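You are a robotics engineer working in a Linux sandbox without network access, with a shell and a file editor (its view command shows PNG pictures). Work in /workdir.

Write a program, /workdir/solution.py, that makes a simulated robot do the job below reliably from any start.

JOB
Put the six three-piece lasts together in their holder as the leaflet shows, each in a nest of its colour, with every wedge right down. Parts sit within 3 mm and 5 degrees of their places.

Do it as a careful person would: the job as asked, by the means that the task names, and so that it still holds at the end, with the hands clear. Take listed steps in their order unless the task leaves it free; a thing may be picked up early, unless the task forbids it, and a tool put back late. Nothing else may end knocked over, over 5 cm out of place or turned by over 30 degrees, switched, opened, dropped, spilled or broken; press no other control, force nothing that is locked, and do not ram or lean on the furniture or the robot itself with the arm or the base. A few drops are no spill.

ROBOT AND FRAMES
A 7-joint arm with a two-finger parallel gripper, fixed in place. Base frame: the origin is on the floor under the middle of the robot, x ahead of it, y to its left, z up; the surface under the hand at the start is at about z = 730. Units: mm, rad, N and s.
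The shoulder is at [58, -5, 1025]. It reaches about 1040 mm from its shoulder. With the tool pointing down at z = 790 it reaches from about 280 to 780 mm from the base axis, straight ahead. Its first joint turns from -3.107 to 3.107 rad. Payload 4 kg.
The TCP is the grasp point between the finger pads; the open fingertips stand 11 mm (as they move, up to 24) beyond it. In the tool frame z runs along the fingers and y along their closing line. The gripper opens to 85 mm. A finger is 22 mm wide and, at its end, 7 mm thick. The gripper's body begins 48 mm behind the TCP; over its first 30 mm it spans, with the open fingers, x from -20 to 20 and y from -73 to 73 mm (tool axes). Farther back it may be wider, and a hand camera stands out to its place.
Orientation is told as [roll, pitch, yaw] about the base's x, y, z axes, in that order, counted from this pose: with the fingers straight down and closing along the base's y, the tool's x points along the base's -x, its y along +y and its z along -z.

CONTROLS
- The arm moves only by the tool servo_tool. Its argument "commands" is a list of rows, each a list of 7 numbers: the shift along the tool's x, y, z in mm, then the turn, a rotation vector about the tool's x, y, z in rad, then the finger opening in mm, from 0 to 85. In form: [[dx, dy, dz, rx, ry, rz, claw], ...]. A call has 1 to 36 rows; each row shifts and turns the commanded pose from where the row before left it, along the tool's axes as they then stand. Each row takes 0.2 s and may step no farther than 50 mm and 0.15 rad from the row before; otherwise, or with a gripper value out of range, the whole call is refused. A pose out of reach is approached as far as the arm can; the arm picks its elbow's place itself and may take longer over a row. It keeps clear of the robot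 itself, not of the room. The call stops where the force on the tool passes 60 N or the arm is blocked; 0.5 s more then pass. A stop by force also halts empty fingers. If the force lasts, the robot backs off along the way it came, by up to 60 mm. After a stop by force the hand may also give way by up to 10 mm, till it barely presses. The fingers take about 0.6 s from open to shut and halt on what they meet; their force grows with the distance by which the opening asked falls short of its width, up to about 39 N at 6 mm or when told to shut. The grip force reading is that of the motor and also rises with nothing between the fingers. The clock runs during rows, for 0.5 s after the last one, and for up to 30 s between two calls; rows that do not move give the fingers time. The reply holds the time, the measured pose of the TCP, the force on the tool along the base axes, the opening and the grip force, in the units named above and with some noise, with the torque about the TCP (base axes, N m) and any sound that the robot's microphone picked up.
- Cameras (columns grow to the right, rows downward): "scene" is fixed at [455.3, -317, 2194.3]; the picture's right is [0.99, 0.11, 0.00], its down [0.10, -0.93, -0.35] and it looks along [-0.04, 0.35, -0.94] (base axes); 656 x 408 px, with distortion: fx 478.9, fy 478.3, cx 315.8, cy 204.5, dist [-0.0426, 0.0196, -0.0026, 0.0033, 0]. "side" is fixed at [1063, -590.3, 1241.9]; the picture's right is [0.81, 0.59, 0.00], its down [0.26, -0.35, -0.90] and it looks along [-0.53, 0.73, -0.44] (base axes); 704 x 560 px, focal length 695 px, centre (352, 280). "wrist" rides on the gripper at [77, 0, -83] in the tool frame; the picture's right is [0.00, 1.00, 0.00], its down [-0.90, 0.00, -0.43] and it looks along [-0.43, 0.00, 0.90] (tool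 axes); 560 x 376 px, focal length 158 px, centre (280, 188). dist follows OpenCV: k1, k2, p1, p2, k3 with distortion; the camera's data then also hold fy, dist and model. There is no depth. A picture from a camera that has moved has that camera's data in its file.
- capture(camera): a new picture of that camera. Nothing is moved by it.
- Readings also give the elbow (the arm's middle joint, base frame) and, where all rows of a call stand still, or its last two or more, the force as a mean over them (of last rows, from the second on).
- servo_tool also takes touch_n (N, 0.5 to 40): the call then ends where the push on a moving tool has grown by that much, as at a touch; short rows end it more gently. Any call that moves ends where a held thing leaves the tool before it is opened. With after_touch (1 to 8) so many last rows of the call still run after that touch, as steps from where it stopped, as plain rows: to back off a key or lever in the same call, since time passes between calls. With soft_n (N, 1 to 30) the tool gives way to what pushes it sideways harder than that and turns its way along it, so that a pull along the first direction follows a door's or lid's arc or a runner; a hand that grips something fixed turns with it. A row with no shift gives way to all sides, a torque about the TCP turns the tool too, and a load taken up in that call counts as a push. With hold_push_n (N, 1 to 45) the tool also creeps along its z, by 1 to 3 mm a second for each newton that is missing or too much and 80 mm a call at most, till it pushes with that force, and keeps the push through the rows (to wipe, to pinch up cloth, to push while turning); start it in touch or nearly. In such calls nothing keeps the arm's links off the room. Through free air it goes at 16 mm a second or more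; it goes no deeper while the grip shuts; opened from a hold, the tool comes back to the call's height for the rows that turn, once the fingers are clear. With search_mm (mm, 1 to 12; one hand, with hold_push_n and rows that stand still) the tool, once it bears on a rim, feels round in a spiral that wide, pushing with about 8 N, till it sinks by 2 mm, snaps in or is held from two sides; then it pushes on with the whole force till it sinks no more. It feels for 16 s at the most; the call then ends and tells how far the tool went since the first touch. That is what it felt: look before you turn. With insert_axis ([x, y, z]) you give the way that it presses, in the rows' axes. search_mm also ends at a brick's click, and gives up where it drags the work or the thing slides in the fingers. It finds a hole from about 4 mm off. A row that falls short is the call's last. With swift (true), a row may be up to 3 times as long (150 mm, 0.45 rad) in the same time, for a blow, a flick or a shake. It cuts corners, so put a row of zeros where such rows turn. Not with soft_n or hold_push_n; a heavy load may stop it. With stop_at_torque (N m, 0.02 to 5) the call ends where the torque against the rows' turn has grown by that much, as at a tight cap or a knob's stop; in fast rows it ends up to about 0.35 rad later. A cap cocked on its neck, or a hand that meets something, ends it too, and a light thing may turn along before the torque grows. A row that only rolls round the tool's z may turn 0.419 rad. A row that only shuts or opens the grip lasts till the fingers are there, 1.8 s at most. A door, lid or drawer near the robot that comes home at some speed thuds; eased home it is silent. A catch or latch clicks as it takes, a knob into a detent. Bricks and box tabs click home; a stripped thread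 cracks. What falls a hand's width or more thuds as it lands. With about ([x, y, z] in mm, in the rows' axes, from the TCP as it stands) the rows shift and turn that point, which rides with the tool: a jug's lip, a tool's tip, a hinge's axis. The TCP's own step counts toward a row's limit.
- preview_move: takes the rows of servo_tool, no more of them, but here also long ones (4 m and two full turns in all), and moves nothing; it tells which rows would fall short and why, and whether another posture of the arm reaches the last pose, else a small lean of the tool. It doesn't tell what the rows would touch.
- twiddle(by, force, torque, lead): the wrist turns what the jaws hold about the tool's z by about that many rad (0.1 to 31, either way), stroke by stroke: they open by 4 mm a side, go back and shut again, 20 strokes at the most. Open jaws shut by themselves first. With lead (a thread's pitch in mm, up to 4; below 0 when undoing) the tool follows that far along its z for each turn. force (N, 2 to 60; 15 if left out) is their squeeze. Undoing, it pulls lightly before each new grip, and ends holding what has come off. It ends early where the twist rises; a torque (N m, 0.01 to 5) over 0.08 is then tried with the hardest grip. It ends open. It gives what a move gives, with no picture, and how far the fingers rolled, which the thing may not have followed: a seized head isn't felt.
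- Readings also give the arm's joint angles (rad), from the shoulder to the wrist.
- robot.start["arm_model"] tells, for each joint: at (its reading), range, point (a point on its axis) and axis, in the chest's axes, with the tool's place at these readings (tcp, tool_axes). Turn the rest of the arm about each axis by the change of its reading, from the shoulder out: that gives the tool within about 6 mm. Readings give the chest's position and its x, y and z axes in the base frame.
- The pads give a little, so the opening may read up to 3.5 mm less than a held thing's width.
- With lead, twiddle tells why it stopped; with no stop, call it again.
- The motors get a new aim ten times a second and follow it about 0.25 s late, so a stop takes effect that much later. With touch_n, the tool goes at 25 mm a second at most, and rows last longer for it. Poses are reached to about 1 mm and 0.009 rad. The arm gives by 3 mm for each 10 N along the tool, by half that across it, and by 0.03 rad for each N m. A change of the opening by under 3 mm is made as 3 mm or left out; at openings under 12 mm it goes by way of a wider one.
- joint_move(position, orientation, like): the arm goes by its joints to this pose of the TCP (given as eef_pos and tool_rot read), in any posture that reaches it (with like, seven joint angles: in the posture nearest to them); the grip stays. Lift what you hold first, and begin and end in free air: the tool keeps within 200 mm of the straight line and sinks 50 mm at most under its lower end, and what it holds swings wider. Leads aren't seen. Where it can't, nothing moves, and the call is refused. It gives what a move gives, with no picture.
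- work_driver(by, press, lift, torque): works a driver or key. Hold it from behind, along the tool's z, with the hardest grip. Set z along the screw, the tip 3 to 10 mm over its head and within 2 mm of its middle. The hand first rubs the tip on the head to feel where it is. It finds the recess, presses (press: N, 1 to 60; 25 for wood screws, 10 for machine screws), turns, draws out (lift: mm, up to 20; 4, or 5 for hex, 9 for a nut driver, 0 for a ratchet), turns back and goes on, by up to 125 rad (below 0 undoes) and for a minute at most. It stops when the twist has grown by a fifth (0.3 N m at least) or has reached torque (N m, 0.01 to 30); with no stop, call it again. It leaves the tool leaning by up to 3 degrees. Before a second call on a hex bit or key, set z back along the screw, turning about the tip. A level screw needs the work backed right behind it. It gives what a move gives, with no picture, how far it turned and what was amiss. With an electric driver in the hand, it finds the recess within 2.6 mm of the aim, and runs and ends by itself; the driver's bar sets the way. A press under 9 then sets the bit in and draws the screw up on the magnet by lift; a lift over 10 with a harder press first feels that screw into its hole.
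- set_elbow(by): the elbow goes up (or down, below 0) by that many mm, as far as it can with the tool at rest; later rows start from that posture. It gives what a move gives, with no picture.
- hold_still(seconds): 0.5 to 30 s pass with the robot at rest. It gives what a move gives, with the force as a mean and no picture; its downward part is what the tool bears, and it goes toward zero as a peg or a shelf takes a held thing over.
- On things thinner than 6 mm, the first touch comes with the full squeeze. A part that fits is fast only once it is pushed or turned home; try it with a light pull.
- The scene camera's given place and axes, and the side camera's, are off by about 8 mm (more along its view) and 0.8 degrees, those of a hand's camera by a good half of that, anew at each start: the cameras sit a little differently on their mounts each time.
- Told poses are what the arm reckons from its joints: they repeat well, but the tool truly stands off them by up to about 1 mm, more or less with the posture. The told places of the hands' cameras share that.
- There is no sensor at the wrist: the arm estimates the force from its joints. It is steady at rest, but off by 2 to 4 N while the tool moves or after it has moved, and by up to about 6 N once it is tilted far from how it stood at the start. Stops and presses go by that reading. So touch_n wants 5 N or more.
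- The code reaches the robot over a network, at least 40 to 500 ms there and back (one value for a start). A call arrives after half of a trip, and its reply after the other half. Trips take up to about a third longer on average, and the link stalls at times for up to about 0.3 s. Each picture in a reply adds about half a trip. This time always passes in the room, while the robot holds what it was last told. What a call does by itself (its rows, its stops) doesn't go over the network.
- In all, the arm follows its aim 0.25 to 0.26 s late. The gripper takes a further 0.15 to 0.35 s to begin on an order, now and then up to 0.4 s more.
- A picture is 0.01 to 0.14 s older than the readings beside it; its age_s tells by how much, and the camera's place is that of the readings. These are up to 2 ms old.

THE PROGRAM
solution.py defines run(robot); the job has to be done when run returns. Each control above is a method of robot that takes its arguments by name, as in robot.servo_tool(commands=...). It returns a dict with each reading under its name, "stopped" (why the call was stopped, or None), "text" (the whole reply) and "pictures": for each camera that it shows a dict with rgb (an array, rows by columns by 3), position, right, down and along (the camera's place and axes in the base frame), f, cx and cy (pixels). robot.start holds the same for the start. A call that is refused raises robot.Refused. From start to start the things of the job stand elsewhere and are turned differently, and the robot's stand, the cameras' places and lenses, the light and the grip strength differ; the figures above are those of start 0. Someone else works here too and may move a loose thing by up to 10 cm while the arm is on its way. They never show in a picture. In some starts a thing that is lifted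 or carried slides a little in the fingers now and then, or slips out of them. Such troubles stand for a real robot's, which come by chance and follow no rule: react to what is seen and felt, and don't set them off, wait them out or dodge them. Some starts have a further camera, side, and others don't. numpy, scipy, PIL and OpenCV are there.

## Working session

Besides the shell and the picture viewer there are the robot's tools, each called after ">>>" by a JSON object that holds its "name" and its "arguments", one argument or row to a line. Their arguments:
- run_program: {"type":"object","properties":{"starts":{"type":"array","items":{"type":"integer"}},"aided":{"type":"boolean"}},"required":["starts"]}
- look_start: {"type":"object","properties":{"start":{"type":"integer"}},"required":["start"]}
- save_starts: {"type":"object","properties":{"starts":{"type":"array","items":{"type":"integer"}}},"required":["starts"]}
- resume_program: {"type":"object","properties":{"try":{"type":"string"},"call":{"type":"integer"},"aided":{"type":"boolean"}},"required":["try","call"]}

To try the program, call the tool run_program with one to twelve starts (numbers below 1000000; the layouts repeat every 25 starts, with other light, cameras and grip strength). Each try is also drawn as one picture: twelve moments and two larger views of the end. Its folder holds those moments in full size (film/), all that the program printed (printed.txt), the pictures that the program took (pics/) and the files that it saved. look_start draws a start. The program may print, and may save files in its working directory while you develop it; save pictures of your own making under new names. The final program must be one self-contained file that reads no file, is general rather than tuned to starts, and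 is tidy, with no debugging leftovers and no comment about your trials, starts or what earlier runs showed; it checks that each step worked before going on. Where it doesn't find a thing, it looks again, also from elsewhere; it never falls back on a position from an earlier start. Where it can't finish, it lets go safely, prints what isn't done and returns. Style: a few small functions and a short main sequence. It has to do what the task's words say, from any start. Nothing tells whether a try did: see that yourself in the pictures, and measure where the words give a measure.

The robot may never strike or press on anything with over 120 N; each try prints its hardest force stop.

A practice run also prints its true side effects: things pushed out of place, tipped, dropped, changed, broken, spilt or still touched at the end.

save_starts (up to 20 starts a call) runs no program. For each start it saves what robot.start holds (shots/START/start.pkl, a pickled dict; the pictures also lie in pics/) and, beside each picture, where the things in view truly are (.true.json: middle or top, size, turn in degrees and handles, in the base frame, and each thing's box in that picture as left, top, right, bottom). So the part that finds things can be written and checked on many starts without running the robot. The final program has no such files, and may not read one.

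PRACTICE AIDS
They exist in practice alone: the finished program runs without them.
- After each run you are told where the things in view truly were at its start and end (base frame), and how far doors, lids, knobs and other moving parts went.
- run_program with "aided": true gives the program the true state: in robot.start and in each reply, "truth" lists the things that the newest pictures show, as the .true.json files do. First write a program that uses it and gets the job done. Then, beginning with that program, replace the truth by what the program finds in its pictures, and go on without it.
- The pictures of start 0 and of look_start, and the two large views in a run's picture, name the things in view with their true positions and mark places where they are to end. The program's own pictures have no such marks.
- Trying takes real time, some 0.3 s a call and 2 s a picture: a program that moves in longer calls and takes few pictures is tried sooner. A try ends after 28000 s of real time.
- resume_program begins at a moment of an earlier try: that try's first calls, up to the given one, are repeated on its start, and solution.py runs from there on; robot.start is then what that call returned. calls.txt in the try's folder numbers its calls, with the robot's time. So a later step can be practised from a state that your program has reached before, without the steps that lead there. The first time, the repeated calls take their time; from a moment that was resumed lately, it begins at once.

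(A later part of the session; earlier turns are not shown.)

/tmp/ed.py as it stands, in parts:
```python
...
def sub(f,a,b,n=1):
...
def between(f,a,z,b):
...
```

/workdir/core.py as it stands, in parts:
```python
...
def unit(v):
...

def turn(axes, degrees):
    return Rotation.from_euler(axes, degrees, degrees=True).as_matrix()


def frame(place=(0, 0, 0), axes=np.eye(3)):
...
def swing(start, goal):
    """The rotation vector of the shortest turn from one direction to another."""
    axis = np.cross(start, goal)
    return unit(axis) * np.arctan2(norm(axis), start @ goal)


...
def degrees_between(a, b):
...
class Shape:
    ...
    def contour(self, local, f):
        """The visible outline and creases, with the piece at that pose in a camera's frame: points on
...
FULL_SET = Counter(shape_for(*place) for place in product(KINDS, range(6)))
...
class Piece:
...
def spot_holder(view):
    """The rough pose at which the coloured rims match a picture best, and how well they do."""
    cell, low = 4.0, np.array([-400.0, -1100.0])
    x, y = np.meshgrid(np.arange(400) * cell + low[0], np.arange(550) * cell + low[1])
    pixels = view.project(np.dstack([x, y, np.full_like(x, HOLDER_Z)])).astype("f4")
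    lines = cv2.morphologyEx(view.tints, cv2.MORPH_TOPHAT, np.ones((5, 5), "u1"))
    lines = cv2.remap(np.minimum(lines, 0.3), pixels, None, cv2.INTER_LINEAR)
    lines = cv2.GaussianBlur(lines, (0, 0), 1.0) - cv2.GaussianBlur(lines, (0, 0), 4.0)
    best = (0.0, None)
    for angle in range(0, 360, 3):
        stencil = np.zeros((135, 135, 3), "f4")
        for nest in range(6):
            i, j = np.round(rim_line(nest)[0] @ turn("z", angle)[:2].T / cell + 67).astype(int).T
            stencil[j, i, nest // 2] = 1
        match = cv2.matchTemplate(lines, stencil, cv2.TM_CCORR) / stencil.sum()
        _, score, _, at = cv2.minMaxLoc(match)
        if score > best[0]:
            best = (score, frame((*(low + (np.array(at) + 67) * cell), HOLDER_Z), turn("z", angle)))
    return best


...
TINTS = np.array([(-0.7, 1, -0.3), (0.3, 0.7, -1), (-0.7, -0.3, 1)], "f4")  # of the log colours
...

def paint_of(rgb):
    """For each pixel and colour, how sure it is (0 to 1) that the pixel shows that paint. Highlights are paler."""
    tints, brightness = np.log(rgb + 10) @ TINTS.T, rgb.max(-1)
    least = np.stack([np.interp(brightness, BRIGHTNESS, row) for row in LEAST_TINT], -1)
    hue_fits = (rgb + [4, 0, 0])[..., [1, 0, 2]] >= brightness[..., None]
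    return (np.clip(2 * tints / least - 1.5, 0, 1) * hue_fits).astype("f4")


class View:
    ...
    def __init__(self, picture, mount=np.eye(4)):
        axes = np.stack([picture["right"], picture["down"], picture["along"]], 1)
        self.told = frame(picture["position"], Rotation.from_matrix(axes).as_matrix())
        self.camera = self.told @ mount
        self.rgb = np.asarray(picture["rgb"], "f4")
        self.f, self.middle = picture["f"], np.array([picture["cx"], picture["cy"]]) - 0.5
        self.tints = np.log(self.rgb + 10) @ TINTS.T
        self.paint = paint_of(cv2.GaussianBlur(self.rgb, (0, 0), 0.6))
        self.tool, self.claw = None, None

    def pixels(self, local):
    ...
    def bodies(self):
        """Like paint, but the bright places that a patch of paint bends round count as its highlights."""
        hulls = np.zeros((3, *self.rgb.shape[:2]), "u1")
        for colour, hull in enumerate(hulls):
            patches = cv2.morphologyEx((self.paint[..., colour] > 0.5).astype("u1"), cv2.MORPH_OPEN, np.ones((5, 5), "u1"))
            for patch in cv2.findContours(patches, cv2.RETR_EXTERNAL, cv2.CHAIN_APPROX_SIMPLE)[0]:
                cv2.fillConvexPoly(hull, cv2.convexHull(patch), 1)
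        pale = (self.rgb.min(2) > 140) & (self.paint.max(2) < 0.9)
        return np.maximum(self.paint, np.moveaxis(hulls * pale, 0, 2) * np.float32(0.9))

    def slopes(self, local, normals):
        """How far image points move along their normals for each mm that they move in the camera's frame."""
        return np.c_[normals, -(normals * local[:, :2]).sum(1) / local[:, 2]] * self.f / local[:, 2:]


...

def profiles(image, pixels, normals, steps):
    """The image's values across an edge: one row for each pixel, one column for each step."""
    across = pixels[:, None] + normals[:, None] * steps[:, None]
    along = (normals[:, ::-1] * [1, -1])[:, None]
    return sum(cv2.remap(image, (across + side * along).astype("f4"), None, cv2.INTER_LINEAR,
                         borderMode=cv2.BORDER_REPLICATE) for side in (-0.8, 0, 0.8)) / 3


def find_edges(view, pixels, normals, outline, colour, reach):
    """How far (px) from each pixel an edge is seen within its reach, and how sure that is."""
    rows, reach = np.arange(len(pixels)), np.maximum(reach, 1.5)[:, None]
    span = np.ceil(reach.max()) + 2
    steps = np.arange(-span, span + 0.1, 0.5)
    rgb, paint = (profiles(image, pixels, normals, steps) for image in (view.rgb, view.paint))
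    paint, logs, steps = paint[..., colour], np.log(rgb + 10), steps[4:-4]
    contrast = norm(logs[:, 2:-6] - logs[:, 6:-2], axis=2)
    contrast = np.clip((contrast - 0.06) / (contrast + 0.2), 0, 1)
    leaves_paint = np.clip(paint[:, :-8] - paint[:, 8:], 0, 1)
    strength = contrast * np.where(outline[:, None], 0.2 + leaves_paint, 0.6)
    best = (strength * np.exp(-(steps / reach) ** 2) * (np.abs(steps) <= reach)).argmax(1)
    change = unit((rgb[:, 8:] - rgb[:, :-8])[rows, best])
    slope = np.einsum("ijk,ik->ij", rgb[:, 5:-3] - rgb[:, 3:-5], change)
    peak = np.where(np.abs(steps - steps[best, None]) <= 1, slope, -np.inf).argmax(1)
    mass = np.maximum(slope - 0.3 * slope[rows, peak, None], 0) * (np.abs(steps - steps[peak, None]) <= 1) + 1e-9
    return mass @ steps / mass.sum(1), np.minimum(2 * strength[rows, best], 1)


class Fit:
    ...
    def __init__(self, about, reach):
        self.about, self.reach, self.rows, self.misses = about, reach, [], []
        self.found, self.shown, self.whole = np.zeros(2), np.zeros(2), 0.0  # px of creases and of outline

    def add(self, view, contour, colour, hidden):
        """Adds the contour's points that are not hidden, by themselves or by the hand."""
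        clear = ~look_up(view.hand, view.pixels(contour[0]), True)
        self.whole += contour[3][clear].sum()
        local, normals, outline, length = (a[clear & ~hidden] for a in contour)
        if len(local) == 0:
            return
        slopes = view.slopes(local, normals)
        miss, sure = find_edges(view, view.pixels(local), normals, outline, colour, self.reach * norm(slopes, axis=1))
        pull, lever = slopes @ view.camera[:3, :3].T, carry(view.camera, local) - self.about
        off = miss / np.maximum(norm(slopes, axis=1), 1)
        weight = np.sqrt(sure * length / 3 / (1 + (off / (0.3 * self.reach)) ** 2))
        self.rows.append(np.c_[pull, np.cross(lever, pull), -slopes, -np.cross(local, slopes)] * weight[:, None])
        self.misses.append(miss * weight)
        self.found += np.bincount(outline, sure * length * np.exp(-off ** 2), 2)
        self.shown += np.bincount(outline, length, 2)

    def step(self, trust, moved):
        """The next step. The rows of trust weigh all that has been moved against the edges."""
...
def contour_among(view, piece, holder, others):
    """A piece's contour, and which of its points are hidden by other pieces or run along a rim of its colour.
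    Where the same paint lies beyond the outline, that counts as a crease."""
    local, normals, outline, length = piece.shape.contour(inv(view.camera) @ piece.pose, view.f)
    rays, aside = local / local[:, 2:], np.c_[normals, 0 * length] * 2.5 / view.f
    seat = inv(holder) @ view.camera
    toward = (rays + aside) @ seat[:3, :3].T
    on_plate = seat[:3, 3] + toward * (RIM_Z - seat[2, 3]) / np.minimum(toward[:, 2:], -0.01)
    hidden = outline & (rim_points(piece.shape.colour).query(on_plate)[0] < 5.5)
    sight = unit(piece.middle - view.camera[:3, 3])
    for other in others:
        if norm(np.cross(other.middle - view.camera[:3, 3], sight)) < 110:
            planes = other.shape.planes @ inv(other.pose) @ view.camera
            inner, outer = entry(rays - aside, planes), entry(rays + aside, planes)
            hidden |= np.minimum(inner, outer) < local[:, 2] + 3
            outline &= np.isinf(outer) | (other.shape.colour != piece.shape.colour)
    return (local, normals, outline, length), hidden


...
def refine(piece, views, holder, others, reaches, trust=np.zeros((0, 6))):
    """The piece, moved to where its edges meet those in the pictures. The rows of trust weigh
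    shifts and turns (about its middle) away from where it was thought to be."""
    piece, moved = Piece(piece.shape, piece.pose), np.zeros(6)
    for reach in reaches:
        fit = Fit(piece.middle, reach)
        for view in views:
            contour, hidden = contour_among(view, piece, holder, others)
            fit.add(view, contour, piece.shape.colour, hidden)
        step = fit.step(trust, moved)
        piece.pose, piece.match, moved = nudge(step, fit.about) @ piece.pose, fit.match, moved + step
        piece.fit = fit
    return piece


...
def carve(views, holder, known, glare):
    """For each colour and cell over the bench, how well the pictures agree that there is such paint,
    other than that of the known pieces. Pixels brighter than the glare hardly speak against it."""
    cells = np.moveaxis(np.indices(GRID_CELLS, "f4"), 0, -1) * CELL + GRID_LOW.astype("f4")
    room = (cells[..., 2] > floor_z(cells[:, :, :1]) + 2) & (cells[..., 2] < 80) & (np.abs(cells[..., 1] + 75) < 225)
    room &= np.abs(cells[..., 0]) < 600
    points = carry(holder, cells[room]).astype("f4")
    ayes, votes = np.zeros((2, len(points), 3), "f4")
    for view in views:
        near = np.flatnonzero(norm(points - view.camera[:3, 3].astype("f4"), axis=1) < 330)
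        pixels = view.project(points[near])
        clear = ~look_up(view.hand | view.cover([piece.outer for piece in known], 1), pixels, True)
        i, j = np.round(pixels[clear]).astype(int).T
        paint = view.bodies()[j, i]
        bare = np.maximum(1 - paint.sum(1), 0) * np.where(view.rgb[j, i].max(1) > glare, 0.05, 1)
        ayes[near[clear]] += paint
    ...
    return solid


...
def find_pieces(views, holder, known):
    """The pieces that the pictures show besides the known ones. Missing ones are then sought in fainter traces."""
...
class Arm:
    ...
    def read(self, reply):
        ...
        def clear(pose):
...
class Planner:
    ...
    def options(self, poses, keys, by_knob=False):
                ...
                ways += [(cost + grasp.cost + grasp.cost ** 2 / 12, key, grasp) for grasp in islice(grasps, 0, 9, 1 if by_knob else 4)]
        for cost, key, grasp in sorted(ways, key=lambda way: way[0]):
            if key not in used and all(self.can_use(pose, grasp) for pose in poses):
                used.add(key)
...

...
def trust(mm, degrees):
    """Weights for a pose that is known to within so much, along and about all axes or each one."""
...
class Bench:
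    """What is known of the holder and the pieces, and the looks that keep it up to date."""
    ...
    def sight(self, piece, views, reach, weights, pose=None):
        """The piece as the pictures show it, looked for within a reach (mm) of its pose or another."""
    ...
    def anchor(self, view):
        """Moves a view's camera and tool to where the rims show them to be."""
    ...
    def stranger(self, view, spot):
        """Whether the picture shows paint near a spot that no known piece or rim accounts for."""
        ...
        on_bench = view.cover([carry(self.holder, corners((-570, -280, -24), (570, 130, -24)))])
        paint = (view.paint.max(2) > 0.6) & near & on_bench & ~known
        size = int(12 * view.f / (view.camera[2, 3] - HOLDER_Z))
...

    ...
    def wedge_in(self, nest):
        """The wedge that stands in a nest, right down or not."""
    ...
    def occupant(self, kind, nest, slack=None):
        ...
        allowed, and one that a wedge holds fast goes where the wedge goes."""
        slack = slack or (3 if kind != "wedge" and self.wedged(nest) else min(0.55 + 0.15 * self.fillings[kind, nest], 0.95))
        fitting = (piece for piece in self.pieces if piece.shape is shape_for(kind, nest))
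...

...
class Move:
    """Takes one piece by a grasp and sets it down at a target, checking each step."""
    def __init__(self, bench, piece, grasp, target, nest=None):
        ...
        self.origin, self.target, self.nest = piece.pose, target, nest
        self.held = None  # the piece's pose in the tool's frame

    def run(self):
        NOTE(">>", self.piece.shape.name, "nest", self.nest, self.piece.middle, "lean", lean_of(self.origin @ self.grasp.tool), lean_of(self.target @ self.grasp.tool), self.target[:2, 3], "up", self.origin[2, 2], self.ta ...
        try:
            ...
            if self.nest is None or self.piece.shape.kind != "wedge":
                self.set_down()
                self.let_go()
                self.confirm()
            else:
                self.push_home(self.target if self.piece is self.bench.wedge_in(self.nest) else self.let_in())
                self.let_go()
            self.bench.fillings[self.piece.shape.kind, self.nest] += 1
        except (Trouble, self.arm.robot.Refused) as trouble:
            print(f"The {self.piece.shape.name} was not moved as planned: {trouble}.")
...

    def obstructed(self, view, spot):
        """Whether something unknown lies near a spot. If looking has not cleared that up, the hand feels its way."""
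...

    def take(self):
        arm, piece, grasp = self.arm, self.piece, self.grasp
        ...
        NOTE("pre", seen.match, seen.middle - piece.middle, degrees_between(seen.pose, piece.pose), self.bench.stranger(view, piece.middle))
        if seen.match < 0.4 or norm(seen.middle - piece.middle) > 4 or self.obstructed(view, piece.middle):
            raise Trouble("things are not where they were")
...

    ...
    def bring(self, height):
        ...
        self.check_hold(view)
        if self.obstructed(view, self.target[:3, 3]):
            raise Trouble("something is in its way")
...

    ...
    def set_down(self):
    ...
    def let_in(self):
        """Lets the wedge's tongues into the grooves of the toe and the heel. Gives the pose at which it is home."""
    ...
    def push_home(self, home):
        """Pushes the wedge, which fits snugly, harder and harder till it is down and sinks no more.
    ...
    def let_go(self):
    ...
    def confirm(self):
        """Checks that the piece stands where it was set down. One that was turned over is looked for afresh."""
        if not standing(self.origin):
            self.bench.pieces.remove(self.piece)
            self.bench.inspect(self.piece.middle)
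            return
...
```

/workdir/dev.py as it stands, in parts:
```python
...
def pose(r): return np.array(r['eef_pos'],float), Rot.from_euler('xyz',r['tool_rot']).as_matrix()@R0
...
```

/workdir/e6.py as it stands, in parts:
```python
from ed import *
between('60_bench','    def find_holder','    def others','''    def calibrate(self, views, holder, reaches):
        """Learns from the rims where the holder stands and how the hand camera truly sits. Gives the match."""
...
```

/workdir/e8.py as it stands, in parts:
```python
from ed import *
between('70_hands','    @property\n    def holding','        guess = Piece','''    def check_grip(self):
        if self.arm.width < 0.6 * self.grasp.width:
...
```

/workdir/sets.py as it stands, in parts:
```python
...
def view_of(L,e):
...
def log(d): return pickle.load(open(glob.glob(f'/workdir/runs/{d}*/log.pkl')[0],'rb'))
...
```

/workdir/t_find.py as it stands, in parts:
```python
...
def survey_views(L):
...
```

View /workdir/runs/022_start45/film.png

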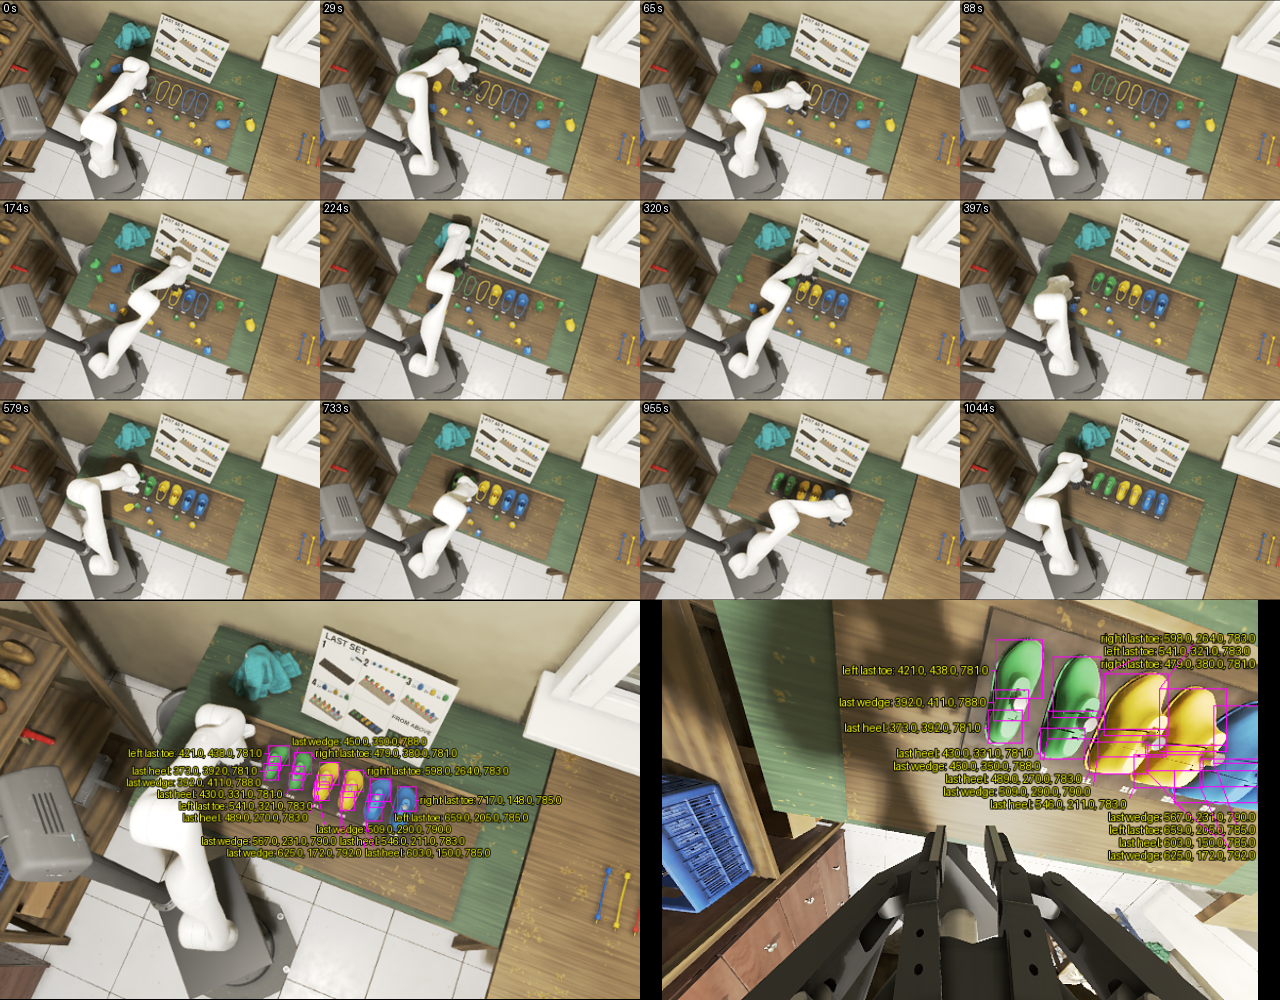

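```bash
cd /workdir; export OMP_NUM_THREADS=1 OPENBLAS_NUM_THREADS=1; cat t_replay.py t_find.py t_case.py t_plan.py; cat build.py ed.py; cp -r src src_022; cat > t_a.py <<'E'
from sets import *
import cProfile,pstats
L=log('022_start39'); vs=[view_of(L,k) for k in range(len(L['pics'])) if L['pics'][k]['tag']=='look_at' and k<35][7:]
print(len(vs))
pr=cProfile.Profile(); pr.enable(); ps=find_pieces(vs,L['holder'],[]); pr.disable()
print([(p.shape.name,round(p.match,2)) for p in ps])
pstats.Stats(pr).sort_stats('cumtime').print_stats(22)
E
python3 t_a.py | cut -c1-160
```

```text
from sets import *
import json,sys,resource,faulthandler,core
faulthandler.dump_traceback_later(200,exit=True)
def pics_of(d):
    out=[]
    for f in sorted(glob.glob(f'/workdir/runs/{d}/pics/*wrist*.json')):
        if 'true' in f: continue
        j=json.load(open(f)); j['rgb']=cv2.imread(f[:-5]+'.png')[...,::-1]; out.append(j)
    return out
P=pics_of(sys.argv[1]); print(len(P),[k for k in P[0]])
class A:
    mount=np.eye(4); k=len(P)-36
    def travel(s,t): pass
    def look(s):
        s.k+=1; v=View(P[s.k],s.mount); v.tool,v.claw=v.told@inv(CAMERA),85; return v
C=Shape.contour; Z=[]
def cz(s,l,f): Z.append(carry(l,s.points)[:,2].min()); return C(s,l,f)
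Shape.contour=cz
b=Bench(A()); t=time.time()
def rep(x): print(x,'%.0fs'%(time.time()-t),resource.getrusage(0).ru_maxrss//1000,'MB',flush=True)
vs=b.find_holder(); rep('holder')
b.survey(of_holder=vs); rep('survey'); print([(p.shape.name,round(p.match,2)) for p in b.pieces])
m=next_move(b,KINDS[:1]); rep(m and m.piece.shape.name)
print(len(Z),np.sort(Z)[:10])
from sets import *
import core,sys
def err(p,truth):
    c=carry(p.pose,(p.shape.points.min(0)+p.shape.points.max(0))/2)
    sh,T,t=min(truth_parts(truth),key=lambda q:norm(c-q[2]['centre']))
    if norm(c-t['centre'])>25: return 'no truth'
    dy=(bearing(p.pose[:,0])-t['yaw']+180)%360-180
    if p.shape.kind=='wedge': dy=(dy+90)%180-90
    return ('' if sh is p.shape else 'WRONG ')+f"{c-t['centre']} yaw {dy:.1f} tilt {np.degrees(np.arccos(p.pose[2,2])):.1f}/{t['tilt']}"
def survey_views(L):
    ks=[k for k,e in enumerate(L['pics']) if k>=7] if 'tag' not in L['pics'][0] else [k for k,e in enumerate(L['pics']) if k>=8 and not e['known']]
    return [view_of(L,k) for k in ks]
if __name__=='__main__':
  np.set_printoptions(precision=1)
  R=core.refine; calls=[]
  def rf(*a,**k):
      q=R(*a,**k); calls.append((q,len(a[4]),a[4][-1])); return q
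  core.refine=rf
  for d in sys.argv[1:]:
    L=log(d); vs=survey_views(L); H=L['holder'].copy(); H[2,3]=max(H[2,3],755) if d<'009' else H[2,3]; t=time.time(); calls.clear(); P=find_pieces(vs,H,[]); print(d,len(vs),len(P),'%.0fs'%(time.time()-t))
    for p in P:
        alts=[q for q,_,r in calls if r<2 and norm(q.middle-p.middle)<30 and (q.shape is not p.shape or (degrees_between(q.pose,p.pose)>15 and p.shape.kind!='wedge'))]
        a=max(alts,key=lambda q:q.match,default=None); f=p.fit
        if p.match<.7 or (a and a.match>.5) or 'W' in err(p,vs[-1].truth) or p.pose[2,2]<.99: print(f'{p.shape.name:17s} m {p.match:.2f} {f.found/(f.shown+1)*10} sup {f.shown[1]/f.whole:.2f} alt {a.match if a else 0:.2f} v{len(good_views(vs,p.middle))}',err(p,vs[-1].truth))
    print('  min',np.sort([p.match for p in P])[:6]*100,'sup',min(p.fit.shown[1]/p.fit.whole for p in P))
    pickle.dump([(p.shape.name,p.pose) for p in P],open(glob.glob(f'runs/{d}*')[0]+'/found.pkl','wb'))
from sets import *
import core,sys
CASES=[('019_start31',range(172,176),176,(510,164,753)),('019_start31',range(176,203),176,(510,164,753)),('019_start31',range(211,238),238,(510,164,753)),('019_start31',range(238,265),238,(510,164,753)),('019_start31',range(265,292),265,(510,164,753)),
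('018_start18',range(174,178),178,(256,500,751)),('018_start4',range(161,188),187,(32,-680,762)),('018_start4',range(8,35),35,(32,-680,762)),
 ('018_start18',range(138,142),142,(534,390,772)),('018_start18',range(148,152),152,(292,638,758)),('018_start18',range(122,126),126,(606,390,780)),('018_start18',range(47,51),51,(812,242,775))]
R=core.refine; calls=[]
def rf(*a,**k):
    q=R(*a,**k); calls.append((q,a[4][-1])); return q
core.refine=rf
for run,ks,kk,spot in CASES[slice(*map(int,sys.argv[1:] or [99]))]:
    L=log(run); H=L['holder']; vs=[view_of(L,k) for k in ks]
    known=[q for q in view_of(L,kk).known if norm(q.middle-spot)>22]; t=time.time(); calls.clear()
    P=find_pieces(vs,H,known)
    tr=[(t['centre'],t['yaw'],t['tilt']) for t in vs[-1].truth if norm(np.array(t['centre'])-spot)<30]
    print(run,'%.0fs'%(time.time()-t),len(calls),[(p.shape.name,round(p.match,2),p.middle,p.pose[2,:3]) for p in P],tr)
    print('    ',sorted([(round(float(q.match),2),q.shape.name[-7:]) for q,r in calls if r<2])[::-1][:7])
from sets import *
import sys,json
def bench_of(d):
    b=Bench(None); b.holder=log(d)['holder']; b.pieces=pieces_from(log(d)['known']); b.fillings.update(product(KINDS,range(6))); return b
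def bench_truth(s):
    T={}
    for f in glob.glob(f'/workdir/shots/{s}/pics/*.true.json'):
        j=json.load(open(f)); j=j if isinstance(j,list) else j.get('things',j)
        for t in j: T[tuple(np.round(t['centre']))]=t
    b=Bench(None); H=pickle.load(open('/workdir/rough.pkl','rb'))[s,'wrist'][1].copy(); H[2,3]=755; b.holder=H
    b.pieces=[Piece(sh,P,.8) for sh,P,t in truth_parts([t for t in T.values() if t['tilt']<30])]
    return b
def play(b,verbose=True):
    n=parks=0; leans=[]; t0=time.time()
    for sh,c in (FULL_SET-b.counts()).items():
        for k,nest in [pl for pl in product(KINDS,range(6)) if shape_for(*pl) is sh][:c]: b.pieces.append(Piece(sh,nest_pose(b.holder,nest))) if k!='wedge' else None
    for n in range(60):
        if not b.vacancies(KINDS): break
        t=time.time(); m=next_move(b,KINDS)
        if m is None: break
        a,z=m.piece.pose@m.grasp.tool,m.target@m.grasp.tool; parks+=m.nest is None; leans.append(max(lean_of(a),lean_of(z)))
        if verbose: print(f'{m.piece.shape.name:17s} r{norm(m.piece.middle[:2]):.0f} up{m.piece.pose[2,2]:.2f}>{m.target[2,2]:.2f} nest {m.nest} lean {lean_of(a):.0f}>{lean_of(z):.0f} w{m.grasp.width:.0f} c{m.grasp.cost:.1f} q7 {posture(a)[6]:.1f}>{posture(z)[6]:.1f} {time.time()-t:.1f}s')
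        m.piece.pose=m.target
    return n,parks,round(max(leans,default=0)),b.vacancies(KINDS),[p.shape.name for p in b.loose()],round(time.time()-t0)
if __name__=='__main__':
    for d in sys.argv[1:]:
        print(d,play(bench_of(d)) if d[0]=='0' and len(d)>1 else play(bench_truth(int(d)),False),flush=True)
import glob,sys
t=''.join(open(f).read() for f in sorted(glob.glob('/workdir/src/*.py'))).rstrip()+'\n'
open('/workdir/core.py','w').write(t)
if 'sol' in sys.argv: open('/workdir/solution.py','w').write(t)
import re
def sub(f,a,b,n=1):
    p=f'/workdir/src/{f}.py'; t=open(p).read(); assert t.count(a)>=1,(f,a); assert n!=1 or t.count(a)==1,(f,a,t.count(a)); open(p,'w').write(t.replace(a,b))
def between(f,a,z,b):
    p=f'/workdir/src/{f}.py'; t=open(p).read(); i=t.index(a); j=t.index(z,i) if z else len(t); open(p,'w').write(t[:i]+b+t[j:])
27
[('green right toe', np.float64(0.69)), ('green left toe', np.float64(0.63)), ('green heel', np.float64(0.69)), ('green heel', np.float64(0.71)), ('green wedge'
         28324781 function calls in 47.207 seconds

   Ordered by: cumulative time
   List reduced from 247 to 22 due to restriction <22>

   ncalls  tottime  percall  cumtime  percall filename:lineno(function)
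        1    0.004    0.004   47.207   47.207 /workdir/core.py:634(find_pieces)
       18    0.015    0.001   43.143    2.397 /workdir/core.py:613(identify)
      597    0.006    0.000   39.284    0.066 /workdir/core.py:615(fitted)
      597    0.104    0.000   39.239    0.066 /workdir/core.py:530(refine)
    15672    1.782    0.000   21.734    0.001 /workdir/core.py:505(contour_among)
    15672    0.681    0.000   16.908    0.001 /workdir/core.py:439(add)
    15672    2.078    0.000   13.047    0.001 /workdir/core.py:413(find_edges)
    15672    1.810    0.000   10.617    0.001 /workdir/core.py:218(contour)
    47016    0.027    0.000    8.810    0.000 /workdir/core.py:418(<genexpr>)
    31344    2.464    0.000    8.782    0.000 /workdir/core.py:405(profiles)
    15672    4.706    0.000    7.041    0.000 /workdir/core.py:162(first_hit)
    31344    0.274    0.000    6.318    0.000 {built-in method builtins.sum}
   125376    2.651    0.000    6.044    0.000 /workdir/core.py:409(<genexpr>)
   456011    4.562    0.000    4.562    0.000 {method 'reduce' of 'numpy.ufunc' objects}
      311    2.163    0.007    3.790    0.012 /workdir/core.py:592(rough_poses)
        2    0.989    0.495    3.249    1.624 /workdir/core.py:548(carve)
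    94032    3.207    0.000    3.207    0.000 {remap}
    33066    1.288    0.000    1.971    0.000 /workdir/core.py:497(entry)
```

```bash
cd /workdir; export OMP_NUM_THREADS=1 OPENBLAS_NUM_THREADS=1; cat > t_f2.py <<'E'
from sets import *
import core,sys
from t_find import survey_views,err
R=core.refine; calls=[]
def rf(*a,**k):
    q=R(*a,**k); calls.append((q,len(a[4]),a[4][-1])); return q
core.refine=rf
for d in sys.argv[1:]:
    L=log(d); vs=survey_views(L)[-27:]; t=time.time(); calls.clear(); P=find_pieces(vs,L['holder'],[]); t=time.time()-t
    al=[]
    for p in P:
        alts=[q.match for q,_,r in calls if r<2 and norm(q.middle-p.middle)<30 and (q.shape is not p.shape or (degrees_between(q.pose,p.pose)>15 and p.shape.kind!='wedge'))]
        al.append(max(alts,default=0))
    m=np.array([p.match for p in P]); al=np.array(al)
    print(d,len(P),Counter(p.shape for p in P)==FULL_SET,'%.0fs'%t,len(calls),'right',np.sort(m)[:4],'%.2f'%np.median(m),'alt',np.sort(al)[::-1][:3],'gap',np.sort(m-al)[:3],resource.getrusage(0).ru_maxrss//1000,flush=True)
E
(python3 t_f2.py 022_start39 021_start31 021_start36 021_start40 019_start18 > o1.txt &  python3 t_f2.py 022_start45 021_start34 021_start38 021_start42 019_start4 > o2.txt; wait); cat o1.txt o2.txt
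```

```text
022_start39 18 True 40s 597 right [0.57 0.59 0.62 0.62] 0.66 alt [0.51 0.5  0.48] gap [0.19 0.21 0.23] 611
021_start31 18 True 15s 198 right [0.68 0.71 0.71 0.71] 0.76 alt [0.57 0.57 0.54] gap [0.15 0.19 0.22] 800
021_start36 18 True 15s 198 right [0.69 0.71 0.71 0.72] 0.78 alt [0.54 0.53 0.52] gap [0.27 0.29 0.29] 800
021_start40 18 True 34s 483 right [0.6  0.62 0.63 0.64] 0.72 alt [0.54 0.53 0.52] gap [0.18 0.22 0.24] 813
019_start18 18 True 27s 369 right [0.6  0.6  0.64 0.66] 0.69 alt [0.55 0.53 0.51] gap [0.12 0.18 0.19] 856
022_start45 18 True 19s 255 right [0.62 0.69 0.72 0.73] 0.76 alt [0.57 0.55 0.54] gap [0.2  0.21 0.23] 570
021_start34 18 True 15s 198 right [0.69 0.73 0.74 0.75] 0.80 alt [0.6  0.58 0.57] gap [0.19 0.24 0.26] 804
021_start38 18 True 21s 312 right [0.63 0.64 0.67 0.7 ] 0.71 alt [0.58 0.55 0.55] gap [0.16 0.17 0.18] 804
021_start42 18 True 22s 323 right [0.62 0.66 0.71 0.72] 0.76 alt [0.58 0.56 0.54] gap [0.2  0.21 0.29] 808
019_start4 18 True 16s 198 right [0.68 0.71 0.71 0.73] 0.77 alt [0.57 0.56 0.55] gap [0.2  0.22 0.25] 819
```

```bash
cd /workdir; export OMP_NUM_THREADS=1 OPENBLAS_NUM_THREADS=1; cat > e9.py <<'E'
from ed import *
import glob
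sub('00_head','''def turn(axes, degrees):''','''def cross(a, b):
    """Like numpy's, but much quicker on small arrays."""
    return a[..., [1, 2, 0]] * b[..., [2, 0, 1]] - a[..., [2, 0, 1]] * b[..., [1, 2, 0]]


def turn(axes, degrees):''')
for f in glob.glob('src/*.py'):
    t=open(f).read(); open(f,'w').write(t.replace('np.cross(','cross('))
sub('30_view','''def paint_of(rgb):''','''def tints_of(rgb):
    return np.log(rgb + np.float32(10)) @ TINTS.T


def paint_of(rgb):''')
sub('30_view','tints, brightness = np.log(rgb + 10) @ TINTS.T, rgb.max(-1)','brightness = rgb.max(-1)')
sub('30_view','2 * tints / least','2 * tints_of(rgb) / least')
sub('30_view','np.asarray(picture["rgb"], "f4")','np.ascontiguousarray(picture["rgb"], "u1")')
sub('30_view','''        self.tints = np.log(self.rgb + 10) @ TINTS.T
''','')
sub('30_view','cv2.GaussianBlur(self.rgb, (0, 0), 0.6)','cv2.GaussianBlur(self.rgb.astype("f4"), (0, 0), 0.6)')
sub('20_holder','view.tints','tints_of(view.rgb)')
between('30_view','def profiles','def find_edges','''def profiles(images, pixels, normals, steps):
    """Each image's values across an edge: one row for each pixel, one column for each step."""
    across = pixels[:, None] + normals[:, None] * steps[:, None]
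    along = (normals[:, ::-1] * [0.8, -0.8])[:, None]
    places = np.vstack([across - along, across, across + along], dtype="f4")
    samples = (cv2.remap(image, places, None, cv2.INTER_LINEAR, borderMode=cv2.BORDER_REPLICATE) for image in images)
    return [sample.reshape(3, -1, *sample.shape[1:]).mean(0, "f4") for sample in samples]


''')
sub('30_view','''    rgb, paint = (profiles(image, pixels, normals, steps) for image in (view.rgb, view.paint))
    paint, logs, steps = paint[..., colour], np.log(rgb + 10), steps[4:-4]
''','''    rgb, paint = profiles((view.rgb, view.paint[colour]), pixels, normals, steps)
    logs, steps = np.log(rgb + 10), steps[4:-4]
''')
sub('30_view','''    strength = contrast * np.where(outline[:, None], 0.2 + leaves_paint, 0.6)
''','''    leaves_glare = np.clip(rgb[:, :-8].min(2) - np.maximum(rgb[:, 8:].min(2), 160), 0, 30) / 50
    strength = contrast * np.where(outline[:, None], 0.2 + np.maximum(leaves_paint, leaves_glare), 0.6)
''')
sub('30_view','''    """For each pixel and colour, how sure it is (0 to 1) that the pixel shows that paint. Highlights are paler."""''','''    """For each colour and pixel, how sure it is (0 to 1) that the pixel shows that paint. Highlights are paler."""''')
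sub('30_view','''return (np.clip(2 * tints_of(rgb) / least - 1.5, 0, 1) * hue_fits).astype("f4")''','''return np.moveaxis(np.clip(2 * tints_of(rgb) / least - 1.5, 0, 1) * hue_fits, 2, 0).astype("f4", "C")''')
between('30_view','        hulls = np.zeros((3,','    def slopes','''        hulls = np.zeros(self.paint.shape, "u1")
        for paint, hull in zip(self.paint, hulls):
            patches = cv2.morphologyEx((paint > 0.5).astype("u1"), cv2.MORPH_OPEN, np.ones((5, 5), "u1"))
            for patch in cv2.findContours(patches, cv2.RETR_EXTERNAL, cv2.CHAIN_APPROX_SIMPLE)[0]:
                cv2.fillConvexPoly(hull, cv2.convexHull(patch), 1)
        pale = (self.rgb.min(2) > 140) & (self.paint.max(0) < 0.9)
        return np.maximum(self.paint, hulls * pale * np.float32(0.9))

''')
sub('35_find','view.bodies()[j, i]','view.bodies()[:, j, i].T')
sub('60_bench','view.paint.max(2)','view.paint.max(0)')
sub('35_find','''    piece, moved = Piece(piece.shape, piece.pose), np.zeros(6)
''','''    piece, moved = Piece(piece.shape, piece.pose), np.zeros(6)
    others = [other for other in others if norm(other.middle - piece.middle) < 220]
''')
sub('35_find','''    sight = unit(piece.middle - view.camera[:3, 3])
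    for other in others:
        if norm(cross(other.middle - view.camera[:3, 3], sight)) < 110:
''','''    middles = np.array([other.middle for other in [piece] + others]) - view.camera[:3, 3]
    for other, apart in zip(others, norm(cross(middles[1:], unit(middles[0])), axis=1)):
        if apart < 110:
''')
sub('35_find','''        piece.fit = fit
''','')
sub('30_view','''        self.whole += contour[3][clear].sum()
''','')
sub('30_view','self.found, self.shown, self.whole = np.zeros(2), np.zeros(2), 0.0','self.found, self.shown = np.zeros(2), np.zeros(2)')
E
python3 e9.py && python3 build.py && (python3 t_f2.py 022_start39 021_start31 021_start36 021_start40 019_start18 > o1.txt &  python3 t_f2.py 022_start45 021_start34 021_start38 021_start42 019_start4 > o2.txt; wait); cat o1.txt o2.txt
```

```text
022_start39 18 True 33s 540 right [0.58 0.59 0.62 0.62] 0.69 alt [0.5  0.5  0.49] gap [0.19 0.22 0.23] 456
021_start31 18 True 14s 198 right [0.68 0.72 0.72 0.72] 0.76 alt [0.58 0.57 0.54] gap [0.15 0.19 0.22] 484
021_start36 18 True 15s 198 right [0.7  0.71 0.71 0.73] 0.78 alt [0.54 0.53 0.52] gap [0.27 0.28 0.29] 491
021_start40 18 True 28s 426 right [0.61 0.63 0.64 0.64] 0.72 alt [0.54 0.53 0.52] gap [0.18 0.22 0.24] 491
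019_start18 18 True 24s 369 right [0.6  0.6  0.64 0.66] 0.69 alt [0.56 0.53 0.52] gap [0.11 0.18 0.19] 551
022_start45 18 True 17s 255 right [0.64 0.7  0.72 0.74] 0.77 alt [0.58 0.56 0.55] gap [0.21 0.21 0.23] 424
021_start34 18 True 14s 198 right [0.69 0.73 0.74 0.75] 0.81 alt [0.6  0.59 0.58] gap [0.19 0.24 0.26] 459
021_start38 18 True 20s 312 right [0.63 0.64 0.67 0.7 ] 0.72 alt [0.58 0.56 0.56] gap [0.16 0.18 0.18] 459
021_start42 18 True 22s 323 right [0.63 0.66 0.71 0.72] 0.77 alt [0.58 0.56 0.54] gap [0.2  0.21 0.28] 469
019_start4 18 True 15s 198 right [0.69 0.72 0.73 0.73] 0.77 alt [0.57 0.56 0.55] gap [0.2  0.22 0.25] 501
```

```bash
cd /workdir; export OMP_NUM_THREADS=1 OPENBLAS_NUM_THREADS=1; cat > t_conf.py <<'E'
from sets import *
import sys
for d in sys.argv[1:]:
    L=log(d); b=Bench(None); b.holder=L['holder']; out=[]; gone=[]
    for k,e in enumerate(L['pics']):
        if e['tag']=='confirm':
            v=view_of(L,k); b.pieces=v.known
            p=min(b.pieces,key=lambda p:norm((p.middle-v.tool[:3,3])[:2]))
            if p.shape.kind!='toe': continue
            b.anchor(v); s=b.sight(p,[v],3,trust((2,2,.3),(.5,.5,3))); out.append(s.match)
            # same look with the guess displaced: what a wrong place gives
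            gone.append(max(b.sight(p,[v],3,trust((2,2,.3),(.5,.5,3)),p.pose@frame(o,turn('z',a))).match for o,a in (((0,9,0),0),((0,-9,0),0),((8,0,0),0),((0,0,0),15))))
    print(d,np.array(out),np.array(gone))
E
python3 t_conf.py 022_start39 021_start31 021_start36 021_start40 019_start18 019_start26 021_start38 021_start42
```

```text
022_start39 [0.7  0.77 0.78 0.64 0.63] [0.24 0.3  0.17 0.26 0.18]
021_start31 [0.86 0.83 0.82 0.64 0.82 0.57] [0.22 0.15 0.18 0.15 0.19 0.19]
021_start36 [0.83 0.66 0.76 0.44 0.6  0.68 0.67 0.8 ] [0.22 0.4  0.32 0.23 0.2  0.34 0.23 0.36]
021_start40 [0.83 0.77 0.68 0.8  0.71 0.82 0.8  0.58] [0.31 0.34 0.2  0.19 0.26 0.15 0.51 0.23]
019_start18 [0.76 0.59 0.7  0.77 0.79 0.81 0.83 0.72 0.62 0.62 0.88 0.59] [0.25 0.26 0.24 0.18 0.26 0.24 0.32 0.27 0.3  0.28 0.23 0.23]
019_start26 [0.79 0.62 0.75 0.76 0.78 0.66 0.77 0.73 0.72] [0.27 0.52 0.27 0.32 0.28 0.18 0.36 0.22 0.36]
021_start38 [0.67 0.69 0.72 0.8  0.82 0.84 0.74 0.78 0.77 0.82] [0.22 0.46 0.2  0.23 0.2  0.3  0.36 0.22 0.3  0.27]
021_start42 [0.83 0.88 0.74 0.8  0.84 0.88 0.87 0.85] [0.36 0.23 0.41 0.29 0.19 0.22 0.3  0.28]
```

```bash
cd /workdir; export OMP_NUM_THREADS=1 OPENBLAS_NUM_THREADS=1; cat > e10.py <<'E'
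from ed import *
sub('70_hands','''                self.set_down()
                self.let_go()
                self.confirm()
            else:
                self.push_home(self.target if self.piece is self.bench.wedge_in(self.nest) else self.let_in())
                self.let_go()
            self.bench.fillings[self.piece.shape.kind, self.nest] += 1
''','''                self.set_down()
            else:
                self.push_home(self.target if self.piece is self.bench.wedge_in(self.nest) else self.let_in())
            self.bench.fillings[self.piece.shape.kind, self.nest] += 1
            self.let_go()
            self.confirm()
''')
sub('70_hands','''        """Checks that the piece stands where it was set down. One that was turned over is looked for afresh."""
''','''        """Checks that the piece stands where it was set down. One that was turned over is looked for afresh."""
        if self.piece is self.bench.wedge_in(self.nest or 0):
            return
''')
E
grep -n "failures" src/*.py | cut -c1-170
```

```text
src/50_grasp.py:110:    def __init__(self, holder, piece, others, failures=0):
src/50_grasp.py:112:        self.whim = partial(np.random.default_rng(failures).uniform, 0, 3 * min(failures, 3))  # varies what has failed
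src/60_bench.py:16:        self.failures = Counter()  # how often a move with a piece of each shape went wrong
src/60_bench.py:96:        axes = turn("z", bearing(spot) + 25 * (self.failures.total() % 3 - 1))
src/70_hands.py:28:            self.bench.failures[self.piece.shape] += 1
src/70_hands.py:33:        return self.bench.failures[self.piece.shape] < 3 and self.bench.stranger(view, spot)
src/70_hands.py:171:        elif self.held is not None or self.bench.failures[self.piece.shape] % 2 == 0:
src/80_main.py:8:        return Planner(bench.holder, piece, bench.others(piece), bench.failures[piece.shape])
```

```bash
cd /workdir; export OMP_NUM_THREADS=1 OPENBLAS_NUM_THREADS=1; cat > e10.py <<'E'
from ed import *
sub('70_hands','''            self.bench.fillings[self.piece.shape.kind, self.nest] += 1
''','''            if self.nest is not None:
                self.bench.fillings[self.piece.shape.kind, self.nest] += 1
                self.bench.failures[self.piece.shape] = 0
''')
sub('70_hands','''        self.held = None  # the piece's pose in the tool's frame
''','''        self.held = None  # the piece's pose in the tool's frame
        self.wary = bench.failures[piece.shape] < 3  # where looking again has not cleared things up, the hand feels its way
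''')
between('70_hands','    def obstructed','    def take(self)','')
sub('70_hands','if seen.match < 0.4 or norm(seen.middle - piece.middle) > 4 or self.obstructed(view, piece.middle):',
 '''doubtful = seen.match < 0.4 or self.bench.stranger(view, piece.middle)
        if seen.match < 0.25 or norm(seen.middle - piece.middle) > 4 or (self.wary and doubtful):''')
sub('70_hands','if self.obstructed(view, self.target[:3, 3]):','if self.wary and self.bench.stranger(view, self.target[:3, 3]):')
sub('60_bench','min(0.55 + 0.15 * self.fillings[kind, nest], 0.95)','min(0.7 + 0.1 * self.fillings[kind, nest], 0.95)')
sub('60_bench','# how often a move with a piece of each shape went wrong','# how many moves with each shape went wrong since one was last set in')
sub('80_main','key=lambda way: way[0])\n        return Move(bench, piece, grasp, nest_pose','key=lambda way: way[0] + 2 * bench.failures[way[2].shape])\n        return Move(bench, piece, grasp, nest_pose')
E
python3 e10.py && python3 build.py && cp exp.py solution.py
```

```text
(no output)
```

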